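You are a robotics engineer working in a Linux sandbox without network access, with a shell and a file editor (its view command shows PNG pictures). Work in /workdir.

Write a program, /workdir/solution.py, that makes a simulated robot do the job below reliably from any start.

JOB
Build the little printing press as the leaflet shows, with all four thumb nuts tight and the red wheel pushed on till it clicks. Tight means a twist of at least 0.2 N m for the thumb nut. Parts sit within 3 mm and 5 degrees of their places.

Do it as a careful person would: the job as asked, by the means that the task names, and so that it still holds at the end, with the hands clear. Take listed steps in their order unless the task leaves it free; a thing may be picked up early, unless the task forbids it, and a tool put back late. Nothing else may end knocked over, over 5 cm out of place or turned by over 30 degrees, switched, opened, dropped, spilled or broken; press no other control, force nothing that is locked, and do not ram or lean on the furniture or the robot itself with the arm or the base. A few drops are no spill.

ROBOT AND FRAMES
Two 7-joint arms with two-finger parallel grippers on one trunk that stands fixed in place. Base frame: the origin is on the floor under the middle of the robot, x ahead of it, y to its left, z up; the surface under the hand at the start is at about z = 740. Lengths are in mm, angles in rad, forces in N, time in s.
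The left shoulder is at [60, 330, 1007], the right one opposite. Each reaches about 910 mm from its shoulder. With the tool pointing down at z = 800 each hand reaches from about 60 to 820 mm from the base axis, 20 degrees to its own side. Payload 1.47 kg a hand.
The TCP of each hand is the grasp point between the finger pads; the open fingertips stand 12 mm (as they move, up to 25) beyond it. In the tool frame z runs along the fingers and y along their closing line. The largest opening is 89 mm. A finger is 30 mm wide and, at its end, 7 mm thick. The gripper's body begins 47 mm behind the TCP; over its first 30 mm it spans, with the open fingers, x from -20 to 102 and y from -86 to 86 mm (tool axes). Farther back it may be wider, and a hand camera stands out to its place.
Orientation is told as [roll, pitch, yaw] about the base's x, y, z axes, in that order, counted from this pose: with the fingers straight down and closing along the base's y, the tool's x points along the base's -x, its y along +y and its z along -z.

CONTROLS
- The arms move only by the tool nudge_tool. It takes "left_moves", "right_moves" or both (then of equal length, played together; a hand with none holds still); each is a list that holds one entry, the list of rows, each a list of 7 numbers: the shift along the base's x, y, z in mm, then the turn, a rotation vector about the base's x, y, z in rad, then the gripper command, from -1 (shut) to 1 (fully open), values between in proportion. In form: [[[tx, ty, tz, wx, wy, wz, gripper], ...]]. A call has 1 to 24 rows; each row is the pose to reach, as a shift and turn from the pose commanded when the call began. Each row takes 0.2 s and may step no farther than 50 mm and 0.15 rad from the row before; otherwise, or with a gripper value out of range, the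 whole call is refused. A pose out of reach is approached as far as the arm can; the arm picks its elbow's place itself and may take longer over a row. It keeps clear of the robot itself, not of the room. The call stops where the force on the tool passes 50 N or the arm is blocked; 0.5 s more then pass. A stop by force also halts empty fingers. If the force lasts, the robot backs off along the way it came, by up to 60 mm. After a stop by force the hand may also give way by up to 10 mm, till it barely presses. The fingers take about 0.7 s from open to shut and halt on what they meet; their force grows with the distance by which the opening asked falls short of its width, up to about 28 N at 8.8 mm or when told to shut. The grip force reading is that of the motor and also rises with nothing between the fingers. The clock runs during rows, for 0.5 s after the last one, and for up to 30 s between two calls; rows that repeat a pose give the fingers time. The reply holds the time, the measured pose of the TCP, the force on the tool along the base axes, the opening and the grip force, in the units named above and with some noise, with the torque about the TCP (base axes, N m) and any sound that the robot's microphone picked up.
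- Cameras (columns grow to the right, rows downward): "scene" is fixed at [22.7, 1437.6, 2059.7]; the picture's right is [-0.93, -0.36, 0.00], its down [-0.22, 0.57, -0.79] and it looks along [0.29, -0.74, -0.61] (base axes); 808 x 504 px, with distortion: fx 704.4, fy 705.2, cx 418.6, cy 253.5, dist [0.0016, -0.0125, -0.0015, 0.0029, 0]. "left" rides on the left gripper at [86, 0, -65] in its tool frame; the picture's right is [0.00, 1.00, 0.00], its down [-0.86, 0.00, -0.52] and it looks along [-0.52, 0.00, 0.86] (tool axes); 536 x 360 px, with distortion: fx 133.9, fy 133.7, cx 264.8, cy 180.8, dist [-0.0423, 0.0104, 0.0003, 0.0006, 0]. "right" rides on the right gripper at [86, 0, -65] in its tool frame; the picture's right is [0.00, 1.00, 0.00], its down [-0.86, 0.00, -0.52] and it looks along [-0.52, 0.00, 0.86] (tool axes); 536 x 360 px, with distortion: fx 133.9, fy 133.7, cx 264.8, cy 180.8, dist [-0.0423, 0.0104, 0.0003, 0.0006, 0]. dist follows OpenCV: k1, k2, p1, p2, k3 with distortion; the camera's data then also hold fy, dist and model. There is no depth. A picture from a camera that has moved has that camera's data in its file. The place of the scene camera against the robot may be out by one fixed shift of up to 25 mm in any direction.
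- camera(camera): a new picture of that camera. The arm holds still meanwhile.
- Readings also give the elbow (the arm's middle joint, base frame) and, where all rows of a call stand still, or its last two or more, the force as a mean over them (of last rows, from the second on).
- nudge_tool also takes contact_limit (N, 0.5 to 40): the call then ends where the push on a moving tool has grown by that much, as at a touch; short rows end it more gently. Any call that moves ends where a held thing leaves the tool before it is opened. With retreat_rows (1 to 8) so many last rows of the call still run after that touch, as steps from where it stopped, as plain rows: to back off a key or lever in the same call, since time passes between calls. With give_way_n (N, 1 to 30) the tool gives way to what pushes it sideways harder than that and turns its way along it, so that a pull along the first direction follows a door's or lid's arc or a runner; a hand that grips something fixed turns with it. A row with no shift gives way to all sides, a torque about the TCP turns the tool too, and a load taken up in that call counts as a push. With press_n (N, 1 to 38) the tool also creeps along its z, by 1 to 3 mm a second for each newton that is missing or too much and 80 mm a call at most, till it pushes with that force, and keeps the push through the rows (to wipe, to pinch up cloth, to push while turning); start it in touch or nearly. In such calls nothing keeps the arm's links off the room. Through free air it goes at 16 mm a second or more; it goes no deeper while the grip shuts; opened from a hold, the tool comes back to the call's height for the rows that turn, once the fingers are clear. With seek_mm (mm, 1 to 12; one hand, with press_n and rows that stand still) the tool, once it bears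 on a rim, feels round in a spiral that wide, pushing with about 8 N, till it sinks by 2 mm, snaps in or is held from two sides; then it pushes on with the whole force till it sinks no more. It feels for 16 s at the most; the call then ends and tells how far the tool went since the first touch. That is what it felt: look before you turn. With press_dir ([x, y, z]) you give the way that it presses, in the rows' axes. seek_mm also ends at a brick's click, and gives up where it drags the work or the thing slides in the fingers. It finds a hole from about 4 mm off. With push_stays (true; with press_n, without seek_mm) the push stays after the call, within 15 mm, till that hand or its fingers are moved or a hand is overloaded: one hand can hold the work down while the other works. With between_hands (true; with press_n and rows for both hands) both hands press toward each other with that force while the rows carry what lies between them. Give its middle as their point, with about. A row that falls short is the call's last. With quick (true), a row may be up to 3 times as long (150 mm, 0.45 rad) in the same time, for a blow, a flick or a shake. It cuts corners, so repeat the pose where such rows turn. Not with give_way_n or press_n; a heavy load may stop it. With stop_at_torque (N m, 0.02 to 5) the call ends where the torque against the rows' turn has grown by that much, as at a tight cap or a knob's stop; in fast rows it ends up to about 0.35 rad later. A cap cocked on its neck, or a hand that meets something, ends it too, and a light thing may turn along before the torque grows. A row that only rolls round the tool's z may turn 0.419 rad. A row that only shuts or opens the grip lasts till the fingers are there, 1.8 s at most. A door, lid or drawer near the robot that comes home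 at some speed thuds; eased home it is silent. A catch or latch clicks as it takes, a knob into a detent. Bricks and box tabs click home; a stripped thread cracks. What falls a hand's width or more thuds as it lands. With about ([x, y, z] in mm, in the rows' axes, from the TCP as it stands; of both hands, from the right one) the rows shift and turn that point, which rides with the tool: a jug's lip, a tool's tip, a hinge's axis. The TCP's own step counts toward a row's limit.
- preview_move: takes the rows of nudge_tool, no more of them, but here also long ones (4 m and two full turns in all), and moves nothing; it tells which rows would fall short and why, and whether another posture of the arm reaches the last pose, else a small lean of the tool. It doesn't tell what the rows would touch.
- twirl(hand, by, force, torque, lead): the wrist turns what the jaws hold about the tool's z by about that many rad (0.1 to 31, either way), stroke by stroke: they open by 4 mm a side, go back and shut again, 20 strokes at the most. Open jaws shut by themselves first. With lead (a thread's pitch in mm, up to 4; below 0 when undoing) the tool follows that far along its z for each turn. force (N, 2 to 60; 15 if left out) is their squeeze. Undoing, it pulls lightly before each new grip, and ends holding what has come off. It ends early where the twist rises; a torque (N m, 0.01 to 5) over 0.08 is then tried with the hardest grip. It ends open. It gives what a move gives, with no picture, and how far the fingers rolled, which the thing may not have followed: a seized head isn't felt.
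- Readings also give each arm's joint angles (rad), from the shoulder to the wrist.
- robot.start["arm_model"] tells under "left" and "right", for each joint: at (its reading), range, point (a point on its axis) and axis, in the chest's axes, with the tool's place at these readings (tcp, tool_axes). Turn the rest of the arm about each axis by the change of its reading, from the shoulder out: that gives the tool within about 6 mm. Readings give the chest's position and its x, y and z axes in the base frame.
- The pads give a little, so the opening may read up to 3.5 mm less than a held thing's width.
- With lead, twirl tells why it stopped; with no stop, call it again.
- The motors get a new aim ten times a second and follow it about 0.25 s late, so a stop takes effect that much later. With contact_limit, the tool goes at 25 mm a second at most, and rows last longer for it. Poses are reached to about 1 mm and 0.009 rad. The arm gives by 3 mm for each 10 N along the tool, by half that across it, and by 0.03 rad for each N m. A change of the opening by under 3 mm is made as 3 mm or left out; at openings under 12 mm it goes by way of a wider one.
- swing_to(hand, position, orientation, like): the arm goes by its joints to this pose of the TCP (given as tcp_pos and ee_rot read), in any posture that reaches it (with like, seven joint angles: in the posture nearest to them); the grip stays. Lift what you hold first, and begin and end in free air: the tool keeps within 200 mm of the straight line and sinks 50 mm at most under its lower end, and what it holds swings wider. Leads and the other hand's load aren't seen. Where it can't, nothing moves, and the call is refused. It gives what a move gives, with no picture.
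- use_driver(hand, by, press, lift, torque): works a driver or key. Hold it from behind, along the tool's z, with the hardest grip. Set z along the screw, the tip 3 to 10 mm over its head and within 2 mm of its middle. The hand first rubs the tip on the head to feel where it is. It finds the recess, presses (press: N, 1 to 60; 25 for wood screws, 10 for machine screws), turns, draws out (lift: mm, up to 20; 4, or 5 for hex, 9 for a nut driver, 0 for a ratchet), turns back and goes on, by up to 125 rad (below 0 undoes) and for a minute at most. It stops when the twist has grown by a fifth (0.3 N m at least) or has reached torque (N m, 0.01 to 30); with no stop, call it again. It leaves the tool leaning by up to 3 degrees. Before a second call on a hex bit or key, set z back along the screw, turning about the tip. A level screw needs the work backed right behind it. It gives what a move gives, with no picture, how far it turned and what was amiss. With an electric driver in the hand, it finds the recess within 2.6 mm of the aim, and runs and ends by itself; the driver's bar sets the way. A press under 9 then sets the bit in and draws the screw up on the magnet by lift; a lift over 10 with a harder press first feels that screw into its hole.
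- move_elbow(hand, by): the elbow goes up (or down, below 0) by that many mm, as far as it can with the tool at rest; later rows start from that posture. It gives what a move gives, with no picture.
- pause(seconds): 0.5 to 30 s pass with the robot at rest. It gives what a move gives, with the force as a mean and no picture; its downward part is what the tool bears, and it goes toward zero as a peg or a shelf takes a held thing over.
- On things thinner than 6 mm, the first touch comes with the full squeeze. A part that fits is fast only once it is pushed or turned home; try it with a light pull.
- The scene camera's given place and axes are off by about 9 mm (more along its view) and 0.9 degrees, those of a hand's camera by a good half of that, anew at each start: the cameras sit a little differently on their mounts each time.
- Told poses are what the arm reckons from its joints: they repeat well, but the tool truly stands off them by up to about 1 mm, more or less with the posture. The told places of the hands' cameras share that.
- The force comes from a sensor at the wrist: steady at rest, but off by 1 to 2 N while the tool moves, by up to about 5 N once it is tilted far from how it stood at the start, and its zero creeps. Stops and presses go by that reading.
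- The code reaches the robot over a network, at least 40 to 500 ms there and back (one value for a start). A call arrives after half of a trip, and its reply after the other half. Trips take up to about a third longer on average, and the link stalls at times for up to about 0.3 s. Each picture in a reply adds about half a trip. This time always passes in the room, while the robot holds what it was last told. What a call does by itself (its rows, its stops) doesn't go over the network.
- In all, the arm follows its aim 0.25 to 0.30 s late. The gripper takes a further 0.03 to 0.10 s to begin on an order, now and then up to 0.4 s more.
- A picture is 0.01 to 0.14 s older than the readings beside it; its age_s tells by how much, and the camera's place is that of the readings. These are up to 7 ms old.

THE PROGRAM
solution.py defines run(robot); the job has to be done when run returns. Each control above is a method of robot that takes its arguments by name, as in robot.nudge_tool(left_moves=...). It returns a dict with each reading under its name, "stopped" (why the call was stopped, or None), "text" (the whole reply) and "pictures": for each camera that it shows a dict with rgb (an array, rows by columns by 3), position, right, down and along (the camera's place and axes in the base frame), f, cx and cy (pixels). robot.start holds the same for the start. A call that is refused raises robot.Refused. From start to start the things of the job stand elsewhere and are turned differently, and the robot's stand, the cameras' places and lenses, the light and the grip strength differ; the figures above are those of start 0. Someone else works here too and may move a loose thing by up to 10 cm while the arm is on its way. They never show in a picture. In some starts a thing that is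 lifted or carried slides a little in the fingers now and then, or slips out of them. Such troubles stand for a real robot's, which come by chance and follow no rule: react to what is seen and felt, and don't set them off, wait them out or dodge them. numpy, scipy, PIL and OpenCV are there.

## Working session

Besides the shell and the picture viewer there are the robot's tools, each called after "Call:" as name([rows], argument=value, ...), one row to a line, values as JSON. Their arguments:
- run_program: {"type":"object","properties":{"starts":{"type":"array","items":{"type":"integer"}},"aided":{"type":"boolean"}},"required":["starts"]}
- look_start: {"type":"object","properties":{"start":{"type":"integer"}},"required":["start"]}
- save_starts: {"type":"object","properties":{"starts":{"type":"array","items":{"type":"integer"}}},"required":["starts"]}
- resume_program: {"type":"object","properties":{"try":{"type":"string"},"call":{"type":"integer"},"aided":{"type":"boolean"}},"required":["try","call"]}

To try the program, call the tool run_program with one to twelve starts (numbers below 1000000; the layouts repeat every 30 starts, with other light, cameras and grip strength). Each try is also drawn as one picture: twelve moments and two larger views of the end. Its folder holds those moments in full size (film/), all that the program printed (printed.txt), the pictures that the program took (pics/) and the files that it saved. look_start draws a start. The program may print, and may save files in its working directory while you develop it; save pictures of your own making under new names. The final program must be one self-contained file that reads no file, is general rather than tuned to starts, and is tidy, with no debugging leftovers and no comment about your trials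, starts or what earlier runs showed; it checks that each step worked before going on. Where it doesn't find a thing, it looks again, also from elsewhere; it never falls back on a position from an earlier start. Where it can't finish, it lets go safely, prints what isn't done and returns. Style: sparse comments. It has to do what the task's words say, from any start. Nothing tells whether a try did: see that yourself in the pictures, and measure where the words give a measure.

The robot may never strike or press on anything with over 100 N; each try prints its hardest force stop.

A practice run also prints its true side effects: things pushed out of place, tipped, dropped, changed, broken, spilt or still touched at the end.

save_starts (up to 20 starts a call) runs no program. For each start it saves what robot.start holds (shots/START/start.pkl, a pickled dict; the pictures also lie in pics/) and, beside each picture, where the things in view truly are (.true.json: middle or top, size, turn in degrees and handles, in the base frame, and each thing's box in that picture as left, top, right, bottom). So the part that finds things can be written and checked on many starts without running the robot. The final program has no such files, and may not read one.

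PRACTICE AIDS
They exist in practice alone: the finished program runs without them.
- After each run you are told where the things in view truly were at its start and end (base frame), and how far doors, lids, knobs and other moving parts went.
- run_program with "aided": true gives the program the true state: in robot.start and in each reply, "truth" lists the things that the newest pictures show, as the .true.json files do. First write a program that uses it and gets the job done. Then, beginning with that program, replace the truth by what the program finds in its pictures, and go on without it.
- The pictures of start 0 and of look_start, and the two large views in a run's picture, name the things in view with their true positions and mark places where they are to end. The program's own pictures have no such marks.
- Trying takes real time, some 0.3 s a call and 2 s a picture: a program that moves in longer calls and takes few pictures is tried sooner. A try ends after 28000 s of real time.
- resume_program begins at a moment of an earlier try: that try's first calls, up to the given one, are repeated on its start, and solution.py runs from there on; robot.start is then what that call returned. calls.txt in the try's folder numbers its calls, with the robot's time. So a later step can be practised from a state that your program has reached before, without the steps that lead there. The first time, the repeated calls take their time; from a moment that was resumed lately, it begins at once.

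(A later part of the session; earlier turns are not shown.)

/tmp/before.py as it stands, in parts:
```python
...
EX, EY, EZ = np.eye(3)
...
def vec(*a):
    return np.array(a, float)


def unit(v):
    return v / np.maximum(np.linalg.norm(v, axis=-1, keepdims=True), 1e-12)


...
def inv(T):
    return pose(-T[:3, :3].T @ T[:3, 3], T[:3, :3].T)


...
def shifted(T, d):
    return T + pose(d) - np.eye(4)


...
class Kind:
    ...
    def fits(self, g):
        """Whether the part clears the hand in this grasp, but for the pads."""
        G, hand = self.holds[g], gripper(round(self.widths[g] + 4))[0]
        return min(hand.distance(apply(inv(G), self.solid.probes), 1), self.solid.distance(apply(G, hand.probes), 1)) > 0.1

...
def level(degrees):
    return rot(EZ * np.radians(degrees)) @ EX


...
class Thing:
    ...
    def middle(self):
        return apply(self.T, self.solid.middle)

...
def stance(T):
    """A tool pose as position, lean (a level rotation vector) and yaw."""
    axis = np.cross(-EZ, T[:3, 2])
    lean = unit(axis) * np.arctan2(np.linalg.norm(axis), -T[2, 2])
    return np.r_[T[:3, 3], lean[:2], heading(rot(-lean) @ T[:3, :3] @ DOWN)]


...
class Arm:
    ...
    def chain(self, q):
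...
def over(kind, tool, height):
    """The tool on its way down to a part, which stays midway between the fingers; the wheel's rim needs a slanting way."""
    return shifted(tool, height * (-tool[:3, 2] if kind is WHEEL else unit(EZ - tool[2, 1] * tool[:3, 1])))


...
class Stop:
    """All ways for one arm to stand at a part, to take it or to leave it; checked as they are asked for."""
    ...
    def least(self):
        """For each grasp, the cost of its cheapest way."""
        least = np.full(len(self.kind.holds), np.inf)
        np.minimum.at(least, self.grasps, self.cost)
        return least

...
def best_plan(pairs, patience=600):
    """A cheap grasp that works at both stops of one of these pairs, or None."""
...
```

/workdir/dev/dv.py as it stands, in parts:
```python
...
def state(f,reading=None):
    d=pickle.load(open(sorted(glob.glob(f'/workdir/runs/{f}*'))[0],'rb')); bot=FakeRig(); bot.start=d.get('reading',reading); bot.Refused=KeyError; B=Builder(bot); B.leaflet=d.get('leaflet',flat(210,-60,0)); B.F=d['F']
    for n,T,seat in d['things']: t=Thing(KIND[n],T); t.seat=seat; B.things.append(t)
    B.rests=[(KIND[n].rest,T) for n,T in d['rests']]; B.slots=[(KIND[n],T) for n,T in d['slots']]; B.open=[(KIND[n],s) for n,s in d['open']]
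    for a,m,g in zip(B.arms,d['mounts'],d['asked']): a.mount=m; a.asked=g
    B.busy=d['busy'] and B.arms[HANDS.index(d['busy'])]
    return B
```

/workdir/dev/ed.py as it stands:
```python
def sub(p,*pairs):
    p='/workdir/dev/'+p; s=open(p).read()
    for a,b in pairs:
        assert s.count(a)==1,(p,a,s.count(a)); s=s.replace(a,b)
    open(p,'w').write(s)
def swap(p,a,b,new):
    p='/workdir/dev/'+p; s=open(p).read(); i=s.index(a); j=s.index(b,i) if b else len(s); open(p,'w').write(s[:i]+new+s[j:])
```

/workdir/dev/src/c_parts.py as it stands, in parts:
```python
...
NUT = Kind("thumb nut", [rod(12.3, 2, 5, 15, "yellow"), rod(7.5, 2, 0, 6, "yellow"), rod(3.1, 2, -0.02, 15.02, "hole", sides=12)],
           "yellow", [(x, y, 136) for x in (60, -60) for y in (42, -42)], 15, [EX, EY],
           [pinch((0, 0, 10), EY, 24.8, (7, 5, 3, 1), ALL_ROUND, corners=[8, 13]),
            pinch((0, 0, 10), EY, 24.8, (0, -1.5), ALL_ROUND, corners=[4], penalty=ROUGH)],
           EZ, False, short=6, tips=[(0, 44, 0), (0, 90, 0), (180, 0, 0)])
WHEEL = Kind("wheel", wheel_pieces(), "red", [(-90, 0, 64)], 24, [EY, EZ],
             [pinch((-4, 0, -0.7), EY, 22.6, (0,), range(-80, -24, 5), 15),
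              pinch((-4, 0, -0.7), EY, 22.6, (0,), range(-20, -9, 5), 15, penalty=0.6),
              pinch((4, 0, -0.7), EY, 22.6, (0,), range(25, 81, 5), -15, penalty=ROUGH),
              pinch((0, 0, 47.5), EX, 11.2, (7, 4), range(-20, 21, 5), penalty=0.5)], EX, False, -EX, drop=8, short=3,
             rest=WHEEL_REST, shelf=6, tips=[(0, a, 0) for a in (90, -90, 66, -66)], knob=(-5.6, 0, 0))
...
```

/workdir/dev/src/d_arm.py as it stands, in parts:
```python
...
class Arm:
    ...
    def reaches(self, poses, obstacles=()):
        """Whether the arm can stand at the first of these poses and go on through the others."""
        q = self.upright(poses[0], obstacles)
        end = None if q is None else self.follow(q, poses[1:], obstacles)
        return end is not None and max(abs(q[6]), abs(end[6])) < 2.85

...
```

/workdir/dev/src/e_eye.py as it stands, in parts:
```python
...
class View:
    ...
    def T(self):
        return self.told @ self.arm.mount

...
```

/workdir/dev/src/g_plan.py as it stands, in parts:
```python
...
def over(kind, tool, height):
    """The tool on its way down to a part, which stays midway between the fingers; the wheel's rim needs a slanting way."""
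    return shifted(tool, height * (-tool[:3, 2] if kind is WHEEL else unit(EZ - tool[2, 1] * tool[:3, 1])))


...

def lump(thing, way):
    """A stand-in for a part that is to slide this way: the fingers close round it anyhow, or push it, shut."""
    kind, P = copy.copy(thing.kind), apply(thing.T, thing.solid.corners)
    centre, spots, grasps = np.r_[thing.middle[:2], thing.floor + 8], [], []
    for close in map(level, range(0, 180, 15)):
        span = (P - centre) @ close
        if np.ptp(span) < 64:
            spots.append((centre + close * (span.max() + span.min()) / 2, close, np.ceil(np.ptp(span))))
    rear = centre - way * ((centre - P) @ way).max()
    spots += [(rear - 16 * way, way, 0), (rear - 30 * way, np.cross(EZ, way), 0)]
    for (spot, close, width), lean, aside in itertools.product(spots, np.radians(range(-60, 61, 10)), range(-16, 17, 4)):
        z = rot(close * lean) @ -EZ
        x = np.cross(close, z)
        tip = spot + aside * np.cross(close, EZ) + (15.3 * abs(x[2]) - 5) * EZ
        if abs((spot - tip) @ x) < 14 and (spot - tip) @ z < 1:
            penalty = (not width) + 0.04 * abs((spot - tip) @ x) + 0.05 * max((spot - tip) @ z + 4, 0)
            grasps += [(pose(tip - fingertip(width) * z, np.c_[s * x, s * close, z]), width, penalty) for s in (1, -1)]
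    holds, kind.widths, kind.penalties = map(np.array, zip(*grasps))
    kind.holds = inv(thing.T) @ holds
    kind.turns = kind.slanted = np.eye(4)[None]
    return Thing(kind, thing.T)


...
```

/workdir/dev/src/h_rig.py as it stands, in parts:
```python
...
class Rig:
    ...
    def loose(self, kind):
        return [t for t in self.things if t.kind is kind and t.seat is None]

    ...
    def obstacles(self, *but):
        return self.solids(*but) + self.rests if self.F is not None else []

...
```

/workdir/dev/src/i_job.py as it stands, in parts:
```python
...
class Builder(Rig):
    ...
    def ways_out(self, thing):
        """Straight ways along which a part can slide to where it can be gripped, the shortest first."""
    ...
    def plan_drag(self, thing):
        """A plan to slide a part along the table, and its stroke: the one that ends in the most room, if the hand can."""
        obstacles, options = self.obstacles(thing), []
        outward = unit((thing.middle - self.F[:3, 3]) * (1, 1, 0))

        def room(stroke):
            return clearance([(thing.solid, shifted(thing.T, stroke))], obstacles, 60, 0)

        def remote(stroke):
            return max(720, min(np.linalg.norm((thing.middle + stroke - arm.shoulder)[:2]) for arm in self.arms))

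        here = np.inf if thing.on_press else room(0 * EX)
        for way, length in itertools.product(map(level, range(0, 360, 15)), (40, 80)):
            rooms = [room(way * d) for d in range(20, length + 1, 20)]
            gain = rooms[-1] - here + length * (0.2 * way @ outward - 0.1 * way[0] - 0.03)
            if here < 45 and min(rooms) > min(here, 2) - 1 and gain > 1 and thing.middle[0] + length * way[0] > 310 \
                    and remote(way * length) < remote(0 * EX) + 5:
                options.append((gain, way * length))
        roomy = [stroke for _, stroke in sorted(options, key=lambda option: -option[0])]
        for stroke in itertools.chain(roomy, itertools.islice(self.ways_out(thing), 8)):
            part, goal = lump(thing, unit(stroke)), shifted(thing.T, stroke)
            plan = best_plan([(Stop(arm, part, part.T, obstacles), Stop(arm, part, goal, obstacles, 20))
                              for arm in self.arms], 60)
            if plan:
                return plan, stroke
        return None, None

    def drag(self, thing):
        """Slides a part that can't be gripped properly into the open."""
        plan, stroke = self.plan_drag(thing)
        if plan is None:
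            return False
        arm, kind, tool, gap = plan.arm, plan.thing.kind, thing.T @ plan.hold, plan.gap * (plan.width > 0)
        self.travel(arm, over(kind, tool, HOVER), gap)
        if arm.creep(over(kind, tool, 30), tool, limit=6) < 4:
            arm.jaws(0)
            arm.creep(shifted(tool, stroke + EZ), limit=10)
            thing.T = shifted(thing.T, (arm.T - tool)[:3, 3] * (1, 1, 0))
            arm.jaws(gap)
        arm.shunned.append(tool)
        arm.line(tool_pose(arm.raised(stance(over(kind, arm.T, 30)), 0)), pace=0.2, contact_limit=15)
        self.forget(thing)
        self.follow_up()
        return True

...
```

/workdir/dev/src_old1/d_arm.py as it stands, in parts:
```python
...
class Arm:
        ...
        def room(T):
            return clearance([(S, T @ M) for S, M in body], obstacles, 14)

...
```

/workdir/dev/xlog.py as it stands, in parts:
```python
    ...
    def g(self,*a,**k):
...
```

```bash
cd /workdir/dev; cat src/c_parts.py; cat dv.py; cat xres.py
```

```text
# ---------------------------------------------------------------- the gripper and the kit

def fingertip(gap):
    return np.sqrt(55 ** 2 - (gap / 2 - 9) ** 2) - 29.9


@functools.lru_cache(None)
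def gripper(gap):
    g, t = gap / 2, fingertip(gap)
    pieces = [prism([(-20, -47), (30, -47), (38, -90), (38, -170), (-38, -170), (-38, -104)], 1, -50, 50, "hand"),
              box((-55, -30), (-18, 18), (-113, -79), "hand"),
              rod(48, 2, -280, -165, "hand", sides=8)]
    swing = np.arcsin((g - 9) / 55)
    joint, elbow = (vec(35 + r * np.sin(swing + a), r * np.cos(swing + a) - 89) for r, a in ((55, 0), (50, 0.42)))
    links = [(g + 5, t - 44), joint + (1, 7), elbow + (3, 7), elbow + (7.5, 1), elbow + (7, -5), (45, -100), (14, -76)]
    links = cv2.convexHull(np.float32(links))[:, 0]
    finger = np.array([(g, t), (g + 7, t), (g + 17, t - 30), (g + 18, t - 44), (g, t - 44)])
    for s in (-1, 1):
        pieces += [prism(finger * (s, 1), 0, -15.3, 15.3, "hand"), prism(links * (s, 1), 0, -15, 15, "hand"),
                   box((-7, 7), (s * g, s * (g + 13.5)), (t - 30, t - 6.6), "hand")]
    camera = [box((76, 110), (-16, 16), (-98, -55), "hand"),
              prism([(30, -110), (80, -78), (92, -95), (30, -130)], 1, -14, 14, "hand")]
    return Solid(pieces + camera, 4.0), Solid(pieces[:1] + pieces[3:], 50.0)


def frame_pieces():
    half = [[(10.4, 50), (54, 50), (54, 128), (13.4, 128), (10.4, 123)],
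            [(53, 50), (75.6, 50), (75.6, 84), (72.6, 88), (53, 88)],
            [(74, 50), (86, 50), (86, 69), (74, 69)],
            [(84.4, 50), (104, 50), (104, 88), (87.4, 88), (84.4, 84)]]
    pieces = [box((-72, 72), (-125, 125), (0, 39), "wood")]
    for x in (-60, 60):
        pieces.append(box((x - 6, x + 6), (-104, 104), (38, 51), "green"))
        for s in (-1, 1):
            pieces += [prism(np.array(o) * (s, 1), 0, x - 6, x + 6, "green") for o in half]
            pieces.append(rod(3, 2, 127, 151, "steel", (x, s * 42), 12))
    return pieces


def bearing_pieces(floor, leg, stuff):
    """An H in plan; `leg` is the outline of one side of its U, without the flanges' outer edge."""
    half, top = leg[0][0], leg[-1][1]
    pieces = [box((-9.4, 9.4), (-half, half), floor, stuff)]
    for s in (-1, 1):
        pieces.append(prism(np.array(leg + [(10, top), (10, 0)]) * (s, 1), 0, -6.4, 6.4, stuff))
        for x in ((-9.4, -6.4), (6.4, 9.4)):
            pieces.append(prism(np.array(leg + [(15, top), (15, 0)]) * (s, 1), 0, *x, stuff))
    return pieces


def roller_pieces(radius, length, stuff, thick, end=-70.5):
    return [rod(thick, 0, end, 70.5, "steel", sides=12), rod(radius, 0, -length, length, stuff, sides=32)]


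def wheel_pieces():
    a = np.arange(31) * np.pi / 15
    u = np.c_[np.cos(a), np.sin(a)]
    pieces = [rod(11.5, 0, -9, 11.5, "red"), rod(9.3, 0, -11, -8, "cap", sides=16)]
    return pieces + [prism([p * 43, p * 52, q * 52, q * 43], 0, -5.6, 5.6, "red") for p, q in zip(u, u[1:])]


FRAME = Solid(frame_pieces())
WALLS = Solid(frame_pieces()[1:], 50.0)
LEAFLET = Solid([prism([(-6, 0), (190, 0), (190, 340), (86, 340)], 1, -235, 235, "paper")], 12.0)
STORES = Solid([box((255, 445), (-720, -460), (0, 120), "tins"), box((185, 345), (440, 620), (0, 20), "paper")], 12.0)
RACK = Solid([box((-41, 41), (-45, 45), (0, 11), "wood")], 5.0)
BED_REST = Solid([box((-66, 66), (-50, 50), (0, 16), "wood")], 5.0)
WHEEL_REST = Solid([box((-23, 23), (-46, 46), (0, 30), "wood")], 5.0)


ALL_ROUND = range(-180, 180, 5)
ROUGH = 2.0


class Kind:
    """How a sort of part looks, lies, may be pinched and goes into the frame.

    It comes to its seat against `way`, from `rise` off; it may be let go up to `drop` before it gets there,
    and is then still `short` of home. `play` holds the one or two axes along which it may have to be felt in.
    The closing fingers may swing it into one of its `slants`."""

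    def __init__(self, name, pieces, stuff, seats, rise, play, pinches, spin=None, flips=True, way=EZ, drop=2, short=0,
                 rest=None, shelf=0, tips=(), knob=None, slants=()):
        self.name, self.solid, self.stuff, self.seats, self.rise = name, Solid(pieces), stuff, seats, rise
        self.spin, self.flips, self.way, self.drop, self.short, self.knob = spin, flips, way, drop, short, knob
        self.rest, self.shelf, self.lies = rest, shelf, np.array([rot(np.radians(tip)) for tip in [(0, 0, 0), *tips]])
        self.width = min((self.solid.high - self.solid.low)[:2])
        spins = [np.eye(3)] if spin is None else [rot(spin * a) for a in np.radians(range(0, 360, 6))]
        self.turns = np.array([pose(R=rot(EZ * a) @ R) for a in (0, np.pi)[:1 + flips] for R in spins])
        self.slanted = np.array([turn @ slant for slant in (np.eye(4), *slants) for turn in self.turns])
        if len(play) == 1:
            self.rub = np.interp(np.arange(20), (0, 5, 15, 19), (0, 1, -1, 0))[:, None] * play[0]
        else:
            share = np.sqrt(np.arange(44) / 43)[:, None]
            self.rub = share * (np.cos(19 * share) * play[0] + np.sin(19 * share) * play[1])
        self.holds, self.widths, self.penalties = map(np.array, zip(*itertools.chain(*pinches)))

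    @functools.lru_cache(None)
    def fits(self, g):
        """Whether the part clears the hand in this grasp, but for the pads."""
        G, hand = self.holds[g], gripper(round(self.widths[g] + 4))[0]
        return min(hand.distance(apply(inv(G), self.solid.probes), 1), self.solid.distance(apply(G, hand.probes), 1)) > 0.1

    def lying(self, R, shelf=0):
        return pose(vec(0, 0, TABLE + shelf - (self.solid.corners @ R[2]).min()) - R @ self.solid.middle * (1, 1, 0), R)

    def like(self, T, other):
        """Of the poses that look the same as T, the nearest to the other."""
        return max(T @ self.turns, key=lambda M: np.sum(M[:3, :3] * other[:3, :3]))

    def toppled(self, T):
        """T turned the shortest way into one in which the part can lie."""
        ups = (self.lies @ self.turns[:, None, :3, :3])[..., 2, :].reshape(-1, 3)
        up = T[:3, :3] @ ups[(ups @ T[2, :3]).argmax()]
        return nudged(T, np.r_[0, 0, 0, unit(np.cross(up, EZ)) * np.arccos(min(up[2], 1))], self.solid.middle)


def pinch(centre, close, width, sinks, angles=range(-60, 61, 5), aside=0, corners=(), penalty=0):
    """Grasps that close on a part along `close`, lean about that line and sink past `centre`.

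    Leaning fingers may also stand aside by one of `corners`, so that their low corner is at the part."""
    for angle, (rank, sink), corner in itertools.product(np.radians(angles), enumerate(sinks), (0, *corners)):
        z = rot(close * angle) @ (EX if close[2] else -EZ)
        x = np.cross(close, z)
        if not corner or 0.1 < abs(x[2]) < 0.85:
            tcp = centre + (aside - corner * np.sign(x[2] * z[2])) * x + (sink - fingertip(width)) * z
            for sign in (1, -1):
                yield pose(tcp, np.c_[sign * x, sign * close, z]), width, penalty + 0.05 * rank + 0.03 * corner


def level(degrees):
    return rot(EZ * np.radians(degrees)) @ EX


def bearing_pinches(z):
    return [pinch((0, 0, z), EX, 18.7, (4, 2, 0, -2, -4), ALL_ROUND),
            pinch((0, 0, z), EY, 30, (6, 4, 1), ALL_ROUND, corners=[9], penalty=0.5)] \
        + [pinch((0, 0, z), level(a), 34.5, (4, 1), corners=[5], penalty=ROUGH) for a in (44, 58, 72, 108, 122, 136)]


def roller(name, radius, pieces, stuff, seats, rise, flips=True, more=()):
    pinches = [pinch((0, 0, 0), EY, 2 * radius, (0.3 * radius + 0.8, 0.25 * radius), corners=[8]), *more]
    return Kind(name, pieces, stuff, seats, rise, [EX], pinches, EX, flips, rest=RACK, shelf=8)


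TIPPED = [(0, 90, 0), (90, 0, 0), (180, 0, 0)]
BRONZE = Kind("bronze bearing", bearing_pieces((0, 7.7), [(5.1, 0), (5.1, 16.3), (8.2, 20)], "bronze"), "bronze",
              [(60, 0, 51), (-60, 0, 51)], 83, [EX], bearing_pinches(10), drop=66, tips=TIPPED)
DRIVE = roller("drive roller", 18, roller_pieces(18, 49.5, "steel", 5, -99) + [rod(9, 0, -79, -73, "steel", sides=12)],
               "steel", [(0, 0, 64)], 86, flips=False)
GUIDE = roller("guide roller", 9, roller_pieces(9, 52.3, "orange", 4), "orange", [(0, 80, 73), (0, -80, 73)], 28,
               more=[pinch((44, 0, 0), EY, 18, (7, 4), range(30, 61, 5), corners=[10], penalty=2 * ROUGH)]
               + [pinch((x, 0, 0), EY, 18, (3, 1), range(-60, 61, 10), corners=[10], penalty=2 * ROUGH) for x in (18, 36)])
BED = Kind("bed", [box((-53, 53), (-110, 110), (0, 6), "brown")]
           + [box((-40, 40), (y - 5.7, y + 5.7), (6, 22), "steel") for y in (-104, 104)], "brown",
           [(0, 0, 82)], 78, [EX], [pinch((0, 104, 14), EY, 12, (5.5, 3.5, 1.5, -1))], rest=BED_REST, shelf=16,
           slants=[nudged(np.eye(4), vec(0, 0, 0, -a, 0, 0), vec(0, 104, 14)) for a in (0.13, 0.26)])
TOP = roller("top roller", 20, roller_pieces(20, 49.5, "rubber", 4.6), "rubber", [(0, 0, 108)], 45)
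WHITE = Kind("white bearing", bearing_pieces((13.2, 26), [(5.6, 0), (5.6, 26)], "white"), "white",
             [(60, 0, 100), (-60, 0, 100)], 34, [EX],
             bearing_pinches(18) + [pinch((0, 0, 5), EX, 18.7, (3, 1), range(120, 241, 10), penalty=2 * ROUGH)],
             drop=22, tips=TIPPED, knob=(0, 0, 26))
BRIDGE = Kind("bridge", [box((-10, 10), (-54, 54), (0, 8), "black"), rod(6.6, 2, 7, 25.7, "steel", sides=16)]
              + [rod(4.1, 2, 7, 8.02, "hole", (0, y), 12) for y in (-42, 42)], "black",
              [(60, 0, 128), (-60, 0, 128)], 29, [EX, EY],
              [pinch((0, 0, 4), EX, 20, (1, 0, -1), ALL_ROUND, corners=[10]), pinch((0, 0, 17), EY, 13.4, (6, 3), penalty=0.7),
               pinch((0, 0, 20), EY, 13.4, (3, 1.5, 0), corners=[-3, -5], penalty=ROUGH),
               pinch((0, 28, 4), EX, 20, (0,), range(-180, 180, 10), corners=[10], penalty=2 * ROUGH),
               pinch((0, 26, 4), EZ, 8, (8, 5), ALL_ROUND, penalty=2 * ROUGH)]
              + [pinch((0, 0, 17), level(a), 13.4, (5, 2), corners=[8], penalty=ROUGH) for a in range(0, 180, 15)],
              drop=8, tips=[(0, 90, 0), (0, 101, 0), (159, 0, 0)])
NUT = Kind("thumb nut", [rod(12.3, 2, 5, 15, "yellow"), rod(7.5, 2, 0, 6, "yellow"), rod(3.1, 2, -0.02, 15.02, "hole", sides=12)],
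           "yellow", [(x, y, 136) for x in (60, -60) for y in (42, -42)], 15, [EX, EY],
           [pinch((0, 0, 10), EY, 24.8, (7, 5, 3, 1), ALL_ROUND, corners=[8, 13]),
            pinch((0, 0, 10), EY, 24.8, (0, -1.5), ALL_ROUND, corners=[4], penalty=ROUGH)],
           EZ, False, short=6, tips=[(0, 44, 0), (0, 90, 0), (180, 0, 0)])
WHEEL = Kind("wheel", wheel_pieces(), "red", [(-90, 0, 64)], 24, [EY, EZ],
             [pinch((-4, 0, -0.7), EY, 22.6, (0,), range(-80, -24, 5), 15),
              pinch((-4, 0, -0.7), EY, 22.6, (0,), range(-20, -9, 5), 15, penalty=0.6),
              pinch((4, 0, -0.7), EY, 22.6, (0,), range(25, 81, 5), -15, penalty=ROUGH),
              pinch((0, 0, 47.5), EX, 11.2, (7, 4), range(-20, 21, 5), penalty=0.5)], EX, False, -EX, drop=8, short=3,
             rest=WHEEL_REST, shelf=6, tips=[(0, a, 0) for a in (90, -90, 66, -66)], knob=(-5.6, 0, 0))
KINDS = (BRONZE, DRIVE, GUIDE, BED, TOP, WHITE, BRIDGE, NUT, WHEEL)
BOLD_FIRST = (WHEEL, BED, TOP, GUIDE, DRIVE, BRIDGE, WHITE, NUT, BRONZE)
EASILY_UPSET = (GUIDE, BRIDGE)


class Thing:
    def __init__(self, kind, T):
        self.kind, self.solid, self.T = kind, kind.solid, T
        self.seat = self.hold = self.width = self.origin = None

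    @property
    def middle(self):
        return apply(self.T, self.solid.middle)

    @property
    def floor(self):
        return max(apply(self.T, self.solid.corners)[:, 2].min(), TABLE)

    @property
    def on_press(self):
        return self.floor > TABLE + 30
import sys,glob,pickle,time,json
for f in sorted(glob.glob('/workdir/dev/src/*.py')): exec(compile(open(f).read(),f,'exec'))
from shots import sheet,gam
np.set_printoptions(suppress=True,linewidth=200,precision=2)
class FakeRig: pass
def dataset(run):
    rig=FakeRig(); arms={}; views=[]; truth={}
    for f in sorted(glob.glob(f'/workdir/runs/{run}/shot_*.pkl')):
        d=pickle.load(open(f,'rb')); rig.reading=d; h=list(d['pictures'])[0]
        if h not in arms: arms[h]=Arm(rig,h)
        v=View(d['pictures'][h],arms[h]); v.name=f.split('shot_')[1][:-4]; views.append(v)
        for t in d.get('truth',[]): truth[(t['name'],tuple(t['centre']))]=t
    return arms,views,list(truth.values())
def overlay(v,items,size=500,pad=8,others=()):
    E=[v.edges(S,inv(v.T)@T,others) for S,T in items]; uv=np.vstack([e[1] for e in E]); o=np.concatenate([e[4] for e in E])
    if not len(uv): return np.zeros((10,10,3),np.uint8)
    x0,y0=np.maximum(uv.min(0)-pad,0).astype(int); x1,y1=(uv.max(0)+pad).astype(int)
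    sub=(v.rgb[y0:y1,x0:x1]*255).astype(np.uint8); z=size/max(sub.shape[:2])
    im=gam(cv2.resize(sub,None,fx=z,fy=z,interpolation=cv2.INTER_CUBIC))
    for p,a in zip(uv,o): cv2.circle(im,tuple(np.round(((p-[x0,y0]+.5)*z-.5)*16).astype(int).tolist()),14,(255,0,0) if a else (0,255,255),-1,cv2.LINE_AA,4)
    return im[::-1,::-1].copy()
NAMES={'bronze bearing':'bronze bearing','drive roller':'drive roller','orange guide roller':'guide roller','brown press bed':'bed','dark top roller':'top roller','white bearing':'white bearing','black bridge':'bridge','thumb nut':'thumb nut','red hand wheel':'wheel'}
KIND={k.name:k for k in KINDS}; SOL={k.name:k.solid for k in KINDS}
def true_pose(t):
    k=NAMES[t['name']]; S=SOL[k]; R=rot(EZ*np.radians(t['yaw']+90))
    return k,pose(np.array(t['centre'])-R@S.middle,R)
def crop(v,c,size,n=520,g=0.7,items=(),others=()):
    eye=v.T[:3,3]; d=unit(np.array(c,float)-eye); ex=-v.T[:3,0]; ex=unit(ex-d*(ex@d)); ey=np.cross(d,ex)
    a=np.linspace(-size/2,size/2,n); P=np.array(c)+a[None,:,None]*ex+a[:,None,None]*ey
    uv=v.project(apply(inv(v.T),P)).astype(np.float32)
    im=gam((np.clip(cv2.remap(v.rgb,uv[...,0],uv[...,1],cv2.INTER_CUBIC),0,1)*255).astype(np.uint8),g)
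    for S,T in items:
        e=v.edges(S,inv(v.T)@T,others); r=apply(T,e[0])-eye; r=r/(r@d)[:,None]*np.linalg.norm(np.array(c)-eye)
        for p,o in zip(np.c_[r@ex,r@ey]/size*(n-1)+(n-1)/2,e[4]): cv2.circle(im,tuple(np.round(p*16).astype(int).tolist()),14,(255,0,0) if o else (0,255,255),-1,cv2.LINE_AA,4)
    return im
def shot(f):
    f=glob.glob(f if f.startswith('/') else f'/workdir/runs/{f}*')[0]
    d=pickle.load(open(f,'rb')); rig=FakeRig(); rig.reading=d; h=list(d['pictures'])[0]; a=Arm(rig,h); a.mount=d['mount']
    v=View(d['pictures'][h],a); v.d=d; v.name=f.split('shot_')[1][:-4]; return v
def scene(f):
    """A Builder as it stood at a saved shot, and the view."""
    f=glob.glob(f'/workdir/runs/{f}*')[0]; d=pickle.load(open(f,'rb'))
    bot=FakeRig(); bot.start=d; bot.Refused=KeyError; B=Builder(bot); B.leaflet=d.get('leaflet',flat(210,-60,0)); B.F=d['F']; h=list(d['pictures'])[0]
    for n,T,seat in d['things']: t=Thing(KIND[n],T); t.seat=seat; B.things.append(t)
    a=B.arms[HANDS.index(h)]; a.mount=d['mount']
    if d.get('load'):
        n,hold,w=d['load']; c=B.loose(KIND[n]); a.load=t=c[d.get('index',0)]; t.hold,t.width=hold,w
    v=View(d['pictures'][h],a); v.d=d; return B,a,v
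def state(f,reading=None):
    d=pickle.load(open(sorted(glob.glob(f'/workdir/runs/{f}*'))[0],'rb')); bot=FakeRig(); bot.start=d.get('reading',reading); bot.Refused=KeyError; B=Builder(bot); B.leaflet=d.get('leaflet',flat(210,-60,0)); B.F=d['F']
    for n,T,seat in d['things']: t=Thing(KIND[n],T); t.seat=seat; B.things.append(t)
    B.rests=[(KIND[n].rest,T) for n,T in d['rests']]; B.slots=[(KIND[n],T) for n,T in d['slots']]; B.open=[(KIND[n],s) for n,s in d['open']]
    for a,m,g in zip(B.arms,d['mounts'],d['asked']): a.mount=m; a.asked=g
    B.busy=d['busy'] and B.arms[HANDS.index(d['busy'])]
    return B
def restore(robot,path):
    d=pickle.load(open(path,'rb')); K={k.name:k for k in KINDS}
    class Fake: start=d['reading']
    B=Builder(Fake); B.robot=robot; B.reading.update(robot.start); B.leaflet=d['leaflet']; B.F=d['F']; X['rig']=B; X['calls']=int(path[-8:-4])
    for n,T,seat in d['things']: t=Thing(K[n],T); t.seat=seat; B.things.append(t)
    B.rests=[(K[n].rest,T) for n,T in d['rests']]; B.slots=[(K[n],T) for n,T in d['slots']]; B.open=[(K[n],s) for n,s in d['open']]
    for a,m,g in zip(B.arms,d['mounts'],d['asked']): a.mount=m; a.asked=g
    B.busy=d['busy'] and B.arms[HANDS.index(d['busy'])]
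    return B
def carry_on(B,n=99):
    try:
        while B.open and n:
            B.persist(B.fit,*B.open[0]); B.open.pop(0); n-=1
    except Stuck as e: print('stuck',e)
    log('end')
```

```bash
cd /workdir/dev; export OMP_NUM_THREADS=1 OPENBLAS_NUM_THREADS=1; grep -n "over(" src/*.py | cut -c1-170; grep -n "HOVER" src/a_math.py src/d_arm.py src/b_solid.py | head -3; sed -n 60,135p src/h_rig.py
```

```text
src/f_find.py:208:def discover(kind, wanted, views, others, grid, tipped):
src/g_plan.py:5:def over(kind, tool, height):
src/g_plan.py:78:        hover = over(self.kind, tool, HOVER)
src/g_plan.py:80:            wide = self.room(width + spare, *(over(self.kind, tool, d) for d in (0, 20, 38, HOVER)))
src/h_rig.py:134:            for find in discover(kind, len(kind.seats), views, self.solids(), self.area(self.F[:2, 3], 690), False):
src/h_rig.py:164:        finds = discover(kind, wanted + len(vain) // 3, views, self.solids(), grid, True)
src/h_rig.py:166:            finds += [find for find in discover(kind, 1, views, self.solids(), floor, True) if find.pixels > 200]
src/i_job.py:95:            self.sight_loose(thing, self.view_of(thing, arm, over(kind, planned, HOVER), plan.gap), 16, 24)
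src/i_job.py:100:        if self.busy is not arm or abs(arm.asked - plan.gap) > 2 or apart(arm.T, over(kind, tool, HOVER))[0] > 7:
src/i_job.py:101:            self.travel(arm, over(kind, tool, HOVER), plan.gap)
src/i_job.py:102:        if arm.creep(over(kind, tool, 30), tool, limit=6) < 3:
src/i_job.py:106:            arm.line(over(kind, tool, HOVER))
src/i_job.py:297:    def recover(self):
src/i_job.py:427:        self.travel(arm, over(kind, tool, HOVER), gap)
src/i_job.py:428:        if arm.creep(over(kind, tool, 30), tool, limit=6) < 4:
src/i_job.py:434:        arm.line(tool_pose(arm.raised(stance(over(kind, arm.T, 30)), 0)), pace=0.2, contact_limit=15)
src/i_job.py:668:                self.recover()
src/a_math.py:17:HOVER = 55.0
        hand, obstacles = gripper(round(arm.gap if gap is None else gap))[0], self.obstacles(load)
        if gap is not None and abs(gap - arm.asked) > 2:
            if clearance([(hand, arm.T)], obstacles, 6) < 6:
                self.travel(arm, tool_pose(arm.raised(stance(arm.T), 970)), hold=0)
            arm.jaws(gap)

        def room(T):
            return clearance([(hand, T)] + ([(load.solid, T @ load.hold)] if load else []), obstacles, 14)

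        def tops(T):
            high = arm.raised(stance(T), 1030)
            straight = [arm.raised(np.r_[high[:3], 0, 0, high[5] + turn], 0) for turn in (0, 0.8, -0.8, 1.6, -1.6)]
            return [tool_pose(s) for s in (high, *straight)]

        def leads_on(T):
            q = arm.upright(T)
            return q is not None and arm.route(T, q, goal, room, obstacles)

        route = arm.route(arm.T, arm.q, goal, room, obstacles)
        upright = arm.upright(goal)
        if route is None or upright is not None and np.abs(route[1] - upright)[:6].max() > (1.0 if load else 0.6):
            there = next(filter(leads_on, tops(goal)[:1 if route else None]), None)
            if there is not None:
                up = next(filter(None, (arm.route(arm.T, arm.q, top, room, obstacles) for top in tops(arm.T))), None)
                if not (arm.drive(up[0], room) if up
                        else arm.creep(*map(tool_pose, arm.climb(stance(arm.T), 1030)), limit=10) < 20):
                    arm.shunned.append(goal)
                    raise Trouble("the arm was stopped on its way up")
                if not arm.swing(there) and arm.swing(self.parking(arm)):
                    arm.swing(there)
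                route = arm.route(arm.T, arm.q, goal, room, obstacles)
        if route is None or not arm.drive(route[0] + [goal] * max(hold, not route[0]), room):
            arm.shunned.append(goal)
            raise Trouble("the arm was stopped on its way" if route else "there is no free way")

    def tour(self, arm, stances):
        """Pictures from those of these stances that the arm gets to."""
        for s in stances:
            try:
                self.travel(arm, tool_pose(arm.raised(vec(*s), 0)), None if arm.load else OPEN)
            except Trouble:
                continue
            yield self.look(arm)

    def round_trip(self, arm, shift=0):
        (x, y), s = self.F[:2, 3] + shift, arm.side
        return list(self.tour(arm, [
            (520, y + 330 * s, 990, 0, 0, 0.7 * s), (x - 20, y + 10 * s, 935, 0, 0, (0.45 if y * s < 230 else 0.9) * s),
            (x - 10, y, 935, 0, 0, 1.57 * s), (x + 20, y, 935, 0, -0.4, 3.14 * s),
            (x + 30, y + 280 * s, 960, 0, -0.5, 3.14 * s), (450, y + 230 * s, 960, 0, -0.5, 3.14 * s)]))

    def survey(self):
        """Finds the frame, sets the hand cameras right by it, and finds the parts."""
        views = [View(self.reading["pictures"][arm.hand], arm) for arm in self.arms]
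        for arm in self.arms:
            arm.swing(self.parking(arm))
        self.F = find_frame(views)
        for arm, y in itertools.product(self.arms, (0, 250)):
            if self.F is None:
                self.F = find_frame(list(self.tour(arm, [(480, y * arm.side, 1100, 0, 0, a * arm.side) for a in (0.7, 1.57)])))
        if self.F is None:
            raise Trouble("the frame was not found")
        views, fits = [], []
        for arm in self.arms:
            own = self.round_trip(arm)
            if len(own) < 3:
                raise Trouble("the frame can't be looked at")
            F, _ = calibrate(own, self.F, (14, 10, 8, 6, 4, 3))
            F, support = calibrate(own, F, (2, 1.5, 1.5))
            views += own
            fits.append((support - 0.002 * np.linalg.norm(F[:3, 3] - arm.shoulder), F))
        self.F = max(fits, key=lambda fit: fit[0])[1]
        self.leaflet = find_leaflet(self.F, views)
        for kind in BOLD_FIRST:
            for find in discover(kind, len(kind.seats), views, self.solids(), self.area(self.F[:2, 3], 690), False):
                self.things.append(Thing(kind, find.T))
```

```bash
cd /workdir/dev; export OMP_NUM_THREADS=1 OPENBLAS_NUM_THREADS=1; python - <<'E'
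from ed import sub
sub('src/g_plan.py',
('''    """The tool on its way down to a part, which stays midway between the fingers; the wheel's rim needs a slanting way."""
    return shifted(tool, height * (-tool[:3, 2] if kind is WHEEL else unit(EZ - tool[2, 1] * tool[:3, 1])))''',
'''    """The tool on its way down to a part, which stays midway between the fingers."""
    return shifted(tool, height * (-tool[:3, 2] if kind.head_on else unit(EZ - tool[2, 1] * tool[:3, 1])))'''),
('def lump(thing, way):','def lump(thing, way, head_on):'),
('''    kind.holds = inv(thing.T) @ holds
''','''    kind.holds, kind.head_on = inv(thing.T) @ holds, head_on
'''))
sub('src/c_parts.py',
('''    The closing fingers may swing it into one of its `slants`."""''','''    The closing fingers may swing it into one of its `slants`. With `head_on` they come to it along their own length."""'''),
('knob=None, slants=()):','knob=None, slants=(), head_on=False):'),
('''        self.width = min((self.solid.high - self.solid.low)[:2])
''','''        self.width, self.head_on = min((self.solid.high - self.solid.low)[:2]), head_on
'''),
('knob=(-5.6, 0, 0))','knob=(-5.6, 0, 0), head_on=True)'))
sub('src/i_job.py',
('''        for stroke in itertools.chain(roomy, itertools.islice(self.ways_out(thing), 8)):
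            part, goal = lump(thing, unit(stroke)), shifted(thing.T, stroke)
''','''        for head_on, stroke in itertools.product((False, True), (*roomy, *itertools.islice(self.ways_out(thing), 8))):
            part, goal = lump(thing, unit(stroke), head_on), shifted(thing.T, stroke)
'''))
E
cat > t_d13.py <<'E'
from dv import *
B=state('051_start1160/state_0585')
t=B.loose(NUT)[0]; print(t.middle)
t0=time.time(); p,s=B.plan_drag(t); print(time.time()-t0,s)
if p: print(p.arm.hand,p.width,p.gap,stance(t.T@p.hold)[:3],np.degrees(stance(t.T@p.hold)[3:]))
E
python t_d13.py
```

```text
[ 559.91 -112.45  747.33]
43.52798819541931 None
```

```bash
cd /workdir/dev; export OMP_NUM_THREADS=1 OPENBLAS_NUM_THREADS=1; cat src/d_arm.py | sed -n 1,150p; cat > t_d13.py <<'E'
from dv import *
B=state('051_start1160/state_0585')
t=B.loose(NUT)[0]; obs=B.obstacles(t)
print([w.round() for w in itertools.islice(B.ways_out(t),8)])
for stroke in (vec(-40,0,0),vec(0,-40,0)):
  for ho in (False,True):
    part=lump(t,unit(stroke),ho)
    for arm in B.arms:
        s=Stop(arm,part,part.T,obs); g=Stop(arm,part,shifted(t.T,stroke),obs,20)
        both=np.isfinite(s.least()+g.least()).sum()
        ok=[]
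        for i in np.argsort(s.cost)[:80]:
            k=s.grasps[i]; tool=s.tools[i]; w=part.kind.widths[k]
            ok.append((part.kind.fits(k), s.room(w,tool,shifted(tool,15*EZ))>1.4, s.room(w+10,*(over(part.kind,tool,d) for d in (0,20,38,55)))>2, bool(arm.reaches([over(part.kind,tool,55),tool],obs))))
        ok=np.array(ok).reshape(-1,4)
        print(stroke,ho,arm.hand,len(s.cost),len(g.cost),both,ok.sum(0),np.cumprod(ok,1).sum(0), np.degrees([stance(T)[3:] for T in s.tools[np.argsort(s.cost)[:80:20]]]).round().tolist())
E
python t_d13.py
```

```text
# ---------------------------------------------------------------- arms

class Trouble(Exception):
    """A step did not go as planned."""


class Stuck(Exception):
    """The job can't go on."""


def stance(T):
    """A tool pose as position, lean (a level rotation vector) and yaw."""
    axis = np.cross(-EZ, T[:3, 2])
    lean = unit(axis) * np.arctan2(np.linalg.norm(axis), -T[2, 2])
    return np.r_[T[:3, 3], lean[:2], heading(rot(-lean) @ T[:3, :3] @ DOWN)]


def tool_pose(s):
    return pose(s[:3], rot((s[3], s[4], 0)) @ rot(EZ * s[5]) @ DOWN)


def alike(tools, T, angle):
    """How nearly these tool poses are turned like T, from 0 to 1."""
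    return np.exp(-(np.abs(tools[:, :3, :3] - T[:3, :3]).max((1, 2)) / angle) ** 2)


def spread(way, pace):
    """Poses along straight legs between stances, each leg eased in and out."""
    poses = []
    for a, b in zip(way, way[1:]):
        d = b - a
        size = max(np.linalg.norm(d[:3]) / 48, (np.linalg.norm(d[3:5]) + abs(d[5])) / 0.145) / pace
        if size > 1e-3:
            steps = np.ones(int(size) + 2 if size > 0.3 else 1)
            steps[[0, -1]] = 0.5
            poses += [tool_pose(a + d * s) for s in np.cumsum(steps) / steps.sum()]
    return poses


class Arm:
    def __init__(self, rig, hand):
        self.rig, self.hand = rig, hand
        model, chest = rig.reading["arm_model"][hand], vec(*rig.reading["chest position"])
        self.zero, self.limits = np.array(model["at"]), np.array(model["range"])
        self.pivots, self.axes = np.array(model["point"]) + chest, unit(np.array(model["axis"]))
        self.tool = pose(np.array(model["tcp"]) + chest, np.array(model["tool_axes"]).T)
        self.shoulder = self.pivots[0]
        self.side = np.sign(self.shoulder[1])
        self.aim, self.asked, self.load, self.mount, self.shunned = self.T, OPEN, None, np.eye(4), []

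    def get(self, name):
        return np.array(self.rig.reading[f"{self.hand}_{name}"], float)

    @property
    def T(self):
        return pose(self.get("tcp_pos"), Rotation.from_euler("xyz", self.get("ee_rot")).as_matrix() @ DOWN)

    @property
    def q(self):
        return self.get("joint angles")

    @property
    def gap(self):
        return float(np.clip(self.get("finger_gap"), 0, OPEN))

    @property
    def force(self):
        return self.get("force")

    def chain(self, q):
        R, t, axes, pivots = np.eye(3), np.zeros(3), [], []
        for axis, pivot, angle in zip(self.axes, self.pivots, q - self.zero):
            axes.append(R @ axis)
            pivots.append(R @ pivot + t)
            turn = rot(axis * angle)
            t, R = t + R @ (pivot - turn @ pivot), R @ turn
        return pose(t, R) @ self.tool, np.array(axes), np.array(pivots)

    def stretch(self, T):
        """How far the wrist would be from the shoulder."""
        back = T[..., :3, 3] - 246.8 * T[..., :3, 2] - self.shoulder
        along = np.sum(back * T[..., :3, 2], -1)
        return np.hypot(along, np.sqrt(np.maximum(np.sum(back ** 2, -1) - along ** 2, 0)) - 76)

    def spans(self, tools):
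        """Which of these tool poses are neither too far nor, as the hand rises from them, too near."""
        stretches = [self.stretch(shifted(tools, h * EZ)) for h in (0, 60, 120, 180)]
        return (stretches[0] <= REACH) & (np.min(stretches, 0) > 222)

    def aversion(self, tools):
        """A cost for tool poses like those at which something has failed."""
        return sum((0.6 * alike(tools, T, 0.4) * (np.linalg.norm(tools[:, :2, 3] - T[:2, 3], axis=1) < 60)
                    for T in self.shunned), np.zeros(len(tools)))

    def solve(self, q, T, free=1.0):
        """The least joint motion that brings the tool to T, as the robot would make it."""
        scale = vec(1e-3, 1e-3, 1e-3, 0.3, 0.3, 0.3)
        for _ in range(10):
            now, axes, pivots = self.chain(q)
            error = np.r_[T[:3, 3] - now[:3, 3], cv2.Rodrigues(T[:3, :3] @ now[:3, :3].T)[0][:, 0]] * scale
            if np.abs(error).max() < 5e-4:
                return q, np.linspace(pivots[4], pivots[3], 10)
            J = np.vstack([np.cross(axes, now[:3, 3] - pivots).T, axes.T]) * scale[:, None] * free
            q = q + J.T @ np.linalg.solve(J @ J.T + 1e-5 * np.eye(6), error)
        return q, None

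    def follow(self, q, poses, obstacles=()):
        """The joint angles after these poses, or None if the arm can't follow them."""
        low, high = np.minimum(self.limits[:, 0] + 0.07, self.q - 0.1), np.maximum(self.limits[:, 1] - 0.07, self.q + 0.1)
        for T in poses:
            q, forearm = self.solve(q, T)
            if forearm is None or np.any(q < low) or np.any(q > high) \
                    or not 250 < np.linalg.norm(forearm[0] - self.shoulder) < REACH + 3:
                return None
            lowest = forearm[:, 2].min() - TABLE
            if lowest < 80 or lowest < 300 and any(B.distance(apply(inv(TB), forearm), 80) < 70 for B, TB in obstacles):
                return None
        return q

    def upright(self, T, obstacles=()):
        """Joint angles for this pose with the elbow on top, or None."""
        s = stance(T)
        q = vec(np.arctan2(s[1] - self.shoulder[1], s[0] - self.shoulder[0]), 0.2, 0, 1.6, 0, 1.0, 0)
        seed, axes, _ = self.chain(q)
        q[6] = np.sign(axes[6, 2]) * wrap(s[5] - stance(seed)[5])
        a = stance(self.chain(q)[0])
        s[5] = a[5] + wrap(s[5] - a[5])
        for share in (0.35, 0.7, 1.0):
            q, _ = self.solve(q, tool_pose(a + (s - a) * share), vec(1, 1, 0, 1, 1, 1, 1))
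        q[6] = wrap(q[6])
        return self.follow(q, [T], obstacles)

    def reaches(self, poses, obstacles=()):
        """Whether the arm can stand at the first of these poses and go on through the others."""
        q = self.upright(poses[0], obstacles)
        end = None if q is None else self.follow(q, poses[1:], obstacles)
        return end is not None and max(abs(q[6]), abs(end[6])) < 2.85

    def raised(self, s, height):
        s = np.r_[s[:2], max(height, s[2]), s[3:]]
        for _ in range(40):
            if self.stretch(tool_pose(s)) <= REACH:
                break
            s[:2] -= 5 * unit(s[:2] - self.shoulder[:2])
        return s

    def climb(self, s, height):
        """Stances from s up to this height, as straight up as the arm's reach allows."""
[array([-10.,  17.,   0.]), array([-14.,  14.,   0.]), array([-17.,  10.,   0.]), array([-19.,   5.,   0.]), array([-20.,   0.,   0.]), array([-19.,  -5.,   0.]), array([-35., -20.,   0.]), array([-28., -28.,   0.])]
[-40.   0.   0.] False left 7 292 7 [7 2 0 4] [7 2 0 0] [[-0.0, -20.0, -0.0]]
[-40.   0.   0.] False right 7 308 7 [7 2 0 5] [7 2 0 0] [[-0.0, -20.0, -0.0]]
[-40.   0.   0.] True left 7 292 7 [7 2 2 3] [7 2 1 0] [[-0.0, -20.0, -0.0]]
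[-40.   0.   0.] True right 7 308 7 [7 2 2 5] [7 2 1 0] [[-0.0, -20.0, -0.0]]
[  0. -40.   0.] False left 11 19 11 [11  3  0  6] [11  3  0  0] [[0.0, -20.0, -0.0]]
[  0. -40.   0.] False right 11 19 11 [11  3  0  9] [11  3  0  0] [[0.0, -20.0, -0.0]]
[  0. -40.   0.] True left 11 19 11 [11  3  3  5] [11  3  2  0] [[0.0, -20.0, -0.0]]
[  0. -40.   0.] True right 11 19 11 [11  3  3  9] [11  3  2  1] [[0.0, -20.0, -0.0]]
```

```bash
cd /workdir/dev; export OMP_NUM_THREADS=1 OPENBLAS_NUM_THREADS=1; python - <<'E'
from ed import sub,swap
swap('src/i_job.py','''        here = np.inf if thing.on_press else room(0 * EX)''','''    def drag(self, thing):''',
'''        here, others = np.inf if thing.on_press else room(0 * EX), []
        for degrees, length in itertools.product(range(0, 360, 15), (40, 80)):
            way = level(degrees)
            rooms = [room(way * d) for d in range(20, length + 1, 20)]
            gain = rooms[-1] - here + length * (0.2 * way @ outward - 0.1 * way[0] - 0.03)
            if here < 45 and min(rooms) > min(here, 2) - 1 and thing.middle[0] + length * way[0] > 310 \\
                    and remote(way * length) < remote(0 * EX) + 5:
                if gain > 1:
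                    options.append((gain, way * length))
                elif length == 40 and degrees % 45 == 0:
                    others.append((gain, way * length))
        roomy, others = ([stroke for _, stroke in sorted(group, key=lambda option: -option[0])] for group in (options, others))
        strokes = (*roomy, *itertools.islice(self.ways_out(thing), 8))
        for head_on, stroke in (*itertools.product((False, True), strokes), *itertools.product((False, True), others)):
            part, goal = lump(thing, unit(stroke), head_on), shifted(thing.T, stroke)
            plan = best_plan([(Stop(arm, part, part.T, obstacles), Stop(arm, part, goal, obstacles, 20))
                              for arm in self.arms], 60)
            if plan:
                return plan, stroke
        return None, None

''')
E
cat > t_d13.py <<'E'
from dv import *
B=state('051_start1160/state_0585')
t=B.loose(NUT)[0]; print(t.middle)
t0=time.time(); p,s=B.plan_drag(t); print(time.time()-t0,s)
if p: print(p.arm.hand,p.width,p.gap,stance(t.T@p.hold)[:3],np.degrees(stance(t.T@p.hold)[3:]))
obs=B.obstacles(t)
for stroke in (vec(-40,0,0),vec(0,-40,0),vec(0,40,0)):
    part=lump(t,unit(stroke),True)
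    for arm in B.arms[1:]:
        s=Stop(arm,part,part.T,obs)
        for i in np.argsort(s.cost):
            k=s.grasps[i]; tool=s.tools[i]; w=part.kind.widths[k]
            print(stroke,w,stance(tool)[:3].round(),np.degrees(stance(tool)[3:]).round(),round(s.room(w,tool,shifted(tool,15*EZ)),1),round(s.room(w+10,*(over(part.kind,tool,d) for d in (0,20,38,55))),1), bool(arm.reaches([over(part.kind,tool,55),tool],obs)))
E
python t_d13.py
```

```text
[ 559.91 -112.45  747.33]
44.611655473709106 None
[-40.   0.   0.] 25.0 [ 551. -112.  772.] [ -0. -20.  -0.] -1.3 -0.7 True
[-40.   0.   0.] 25.0 [ 551. -112.  772.] [ -0. -30.  -0.] -0.4 1.1 True
[-40.   0.   0.] 25.0 [ 549. -112.  771.] [ -0. -50. 180.] 0.3 0.7 True
[-40.   0.   0.] 25.0 [ 543. -108.  769.] [-16. -58. 165.] 0.7 1.0 True
[-40.   0.   0.] 25.0 [ 546. -112.  769.] [ -0. -60. 180.] 0.2 2.9 False
[-40.   0.   0.] 25.0 [ 542. -112.  769.] [ -0. -60. 180.] 2.2 3.3 False
[-40.   0.   0.] 25.0 [ 543. -117.  769.] [  16.  -58. -165.] 1.8 1.0 True
[  0. -40.   0.] 0.0 [552. -84. 771.] [  0. -20.  -0.] -4.9 -5.2 True
[  0. -40.   0.] 25.0 [ 551. -112.  772.] [ -0. -20.  -0.] -1.3 -0.7 True
[  0. -40.   0.] 25.0 [ 551. -112.  772.] [ -0. -30.  -0.] -0.4 1.1 True
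[  0. -40.   0.] 0.0 [552. -84. 772.] [  0. -30.  -0.] -1.8 -2.0 True
[  0. -40.   0.] 25.0 [ 549. -112.  771.] [ -0. -50. 180.] 0.3 0.7 True
[  0. -40.   0.] 25.0 [ 546. -112.  769.] [ -0. -60. 180.] 0.2 2.9 False
[  0. -40.   0.] 25.0 [ 543. -108.  769.] [-16. -58. 165.] 0.7 1.0 True
[  0. -40.   0.] 25.0 [ 542. -112.  769.] [ -0. -60. 180.] 2.2 3.3 False
[  0. -40.   0.] 25.0 [ 543. -117.  769.] [  16.  -58. -165.] 1.8 1.0 True
[  0. -40.   0.] 0.0 [547. -84. 768.] [ -0. -60. 180.] 0.2 1.9 True
[  0. -40.   0.] 0.0 [543. -84. 768.] [ -0. -60. 180.] 2.2 2.7 True
[ 0. 40.  0.] 0.0 [ 544. -141.  770.] [  0. -10. 180.] -9.5 -9.5 True
[ 0. 40.  0.] 0.0 [ 548. -141.  770.] [  0. -10. 180.] -9.5 -9.5 True
[ 0. 40.  0.] 0.0 [ 552. -141.  770.] [  0. -10. 180.] -9.2 -9.2 True
[ 0. 40.  0.] 0.0 [ 556. -141.  770.] [  0. -10. 180.] -9.3 -9.3 True
[ 0. 40.  0.] 25.0 [ 551. -112.  772.] [ -0. -20.  -0.] -1.3 -0.7 True
[ 0. 40.  0.] 0.0 [ 552. -141.  771.] [  0. -20.  -0.] -3.5 -3.9 True
[ 0. 40.  0.] 0.0 [ 552. -141.  771.] [  0. -20. 180.] -9.0 -9.0 True
[ 0. 40.  0.] 25.0 [ 551. -112.  772.] [ -0. -30.  -0.] -0.4 1.1 True
[ 0. 40.  0.] 0.0 [ 552. -141.  772.] [  0. -30.  -0.] 0.7 0.4 True
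[ 0. 40.  0.] 25.0 [ 549. -112.  771.] [ -0. -50. 180.] 0.3 0.7 True
[ 0. 40.  0.] 0.0 [ 543. -141.  768.] [ -0. -60. 180.] 3.0 2.7 False
[ 0. 40.  0.] 25.0 [ 546. -112.  769.] [ -0. -60. 180.] 0.2 2.9 False
[ 0. 40.  0.] 25.0 [ 543. -108.  769.] [-16. -58. 165.] 0.7 1.0 True
[ 0. 40.  0.] 25.0 [ 543. -117.  769.] [  16.  -58. -165.] 1.8 1.0 True
[ 0. 40.  0.] 25.0 [ 542. -112.  769.] [ -0. -60. 180.] 2.2 3.3 False
[ 0. 40.  0.] 0.0 [ 547. -141.  768.] [ -0. -60. 180.] 2.5 2.0 False
```

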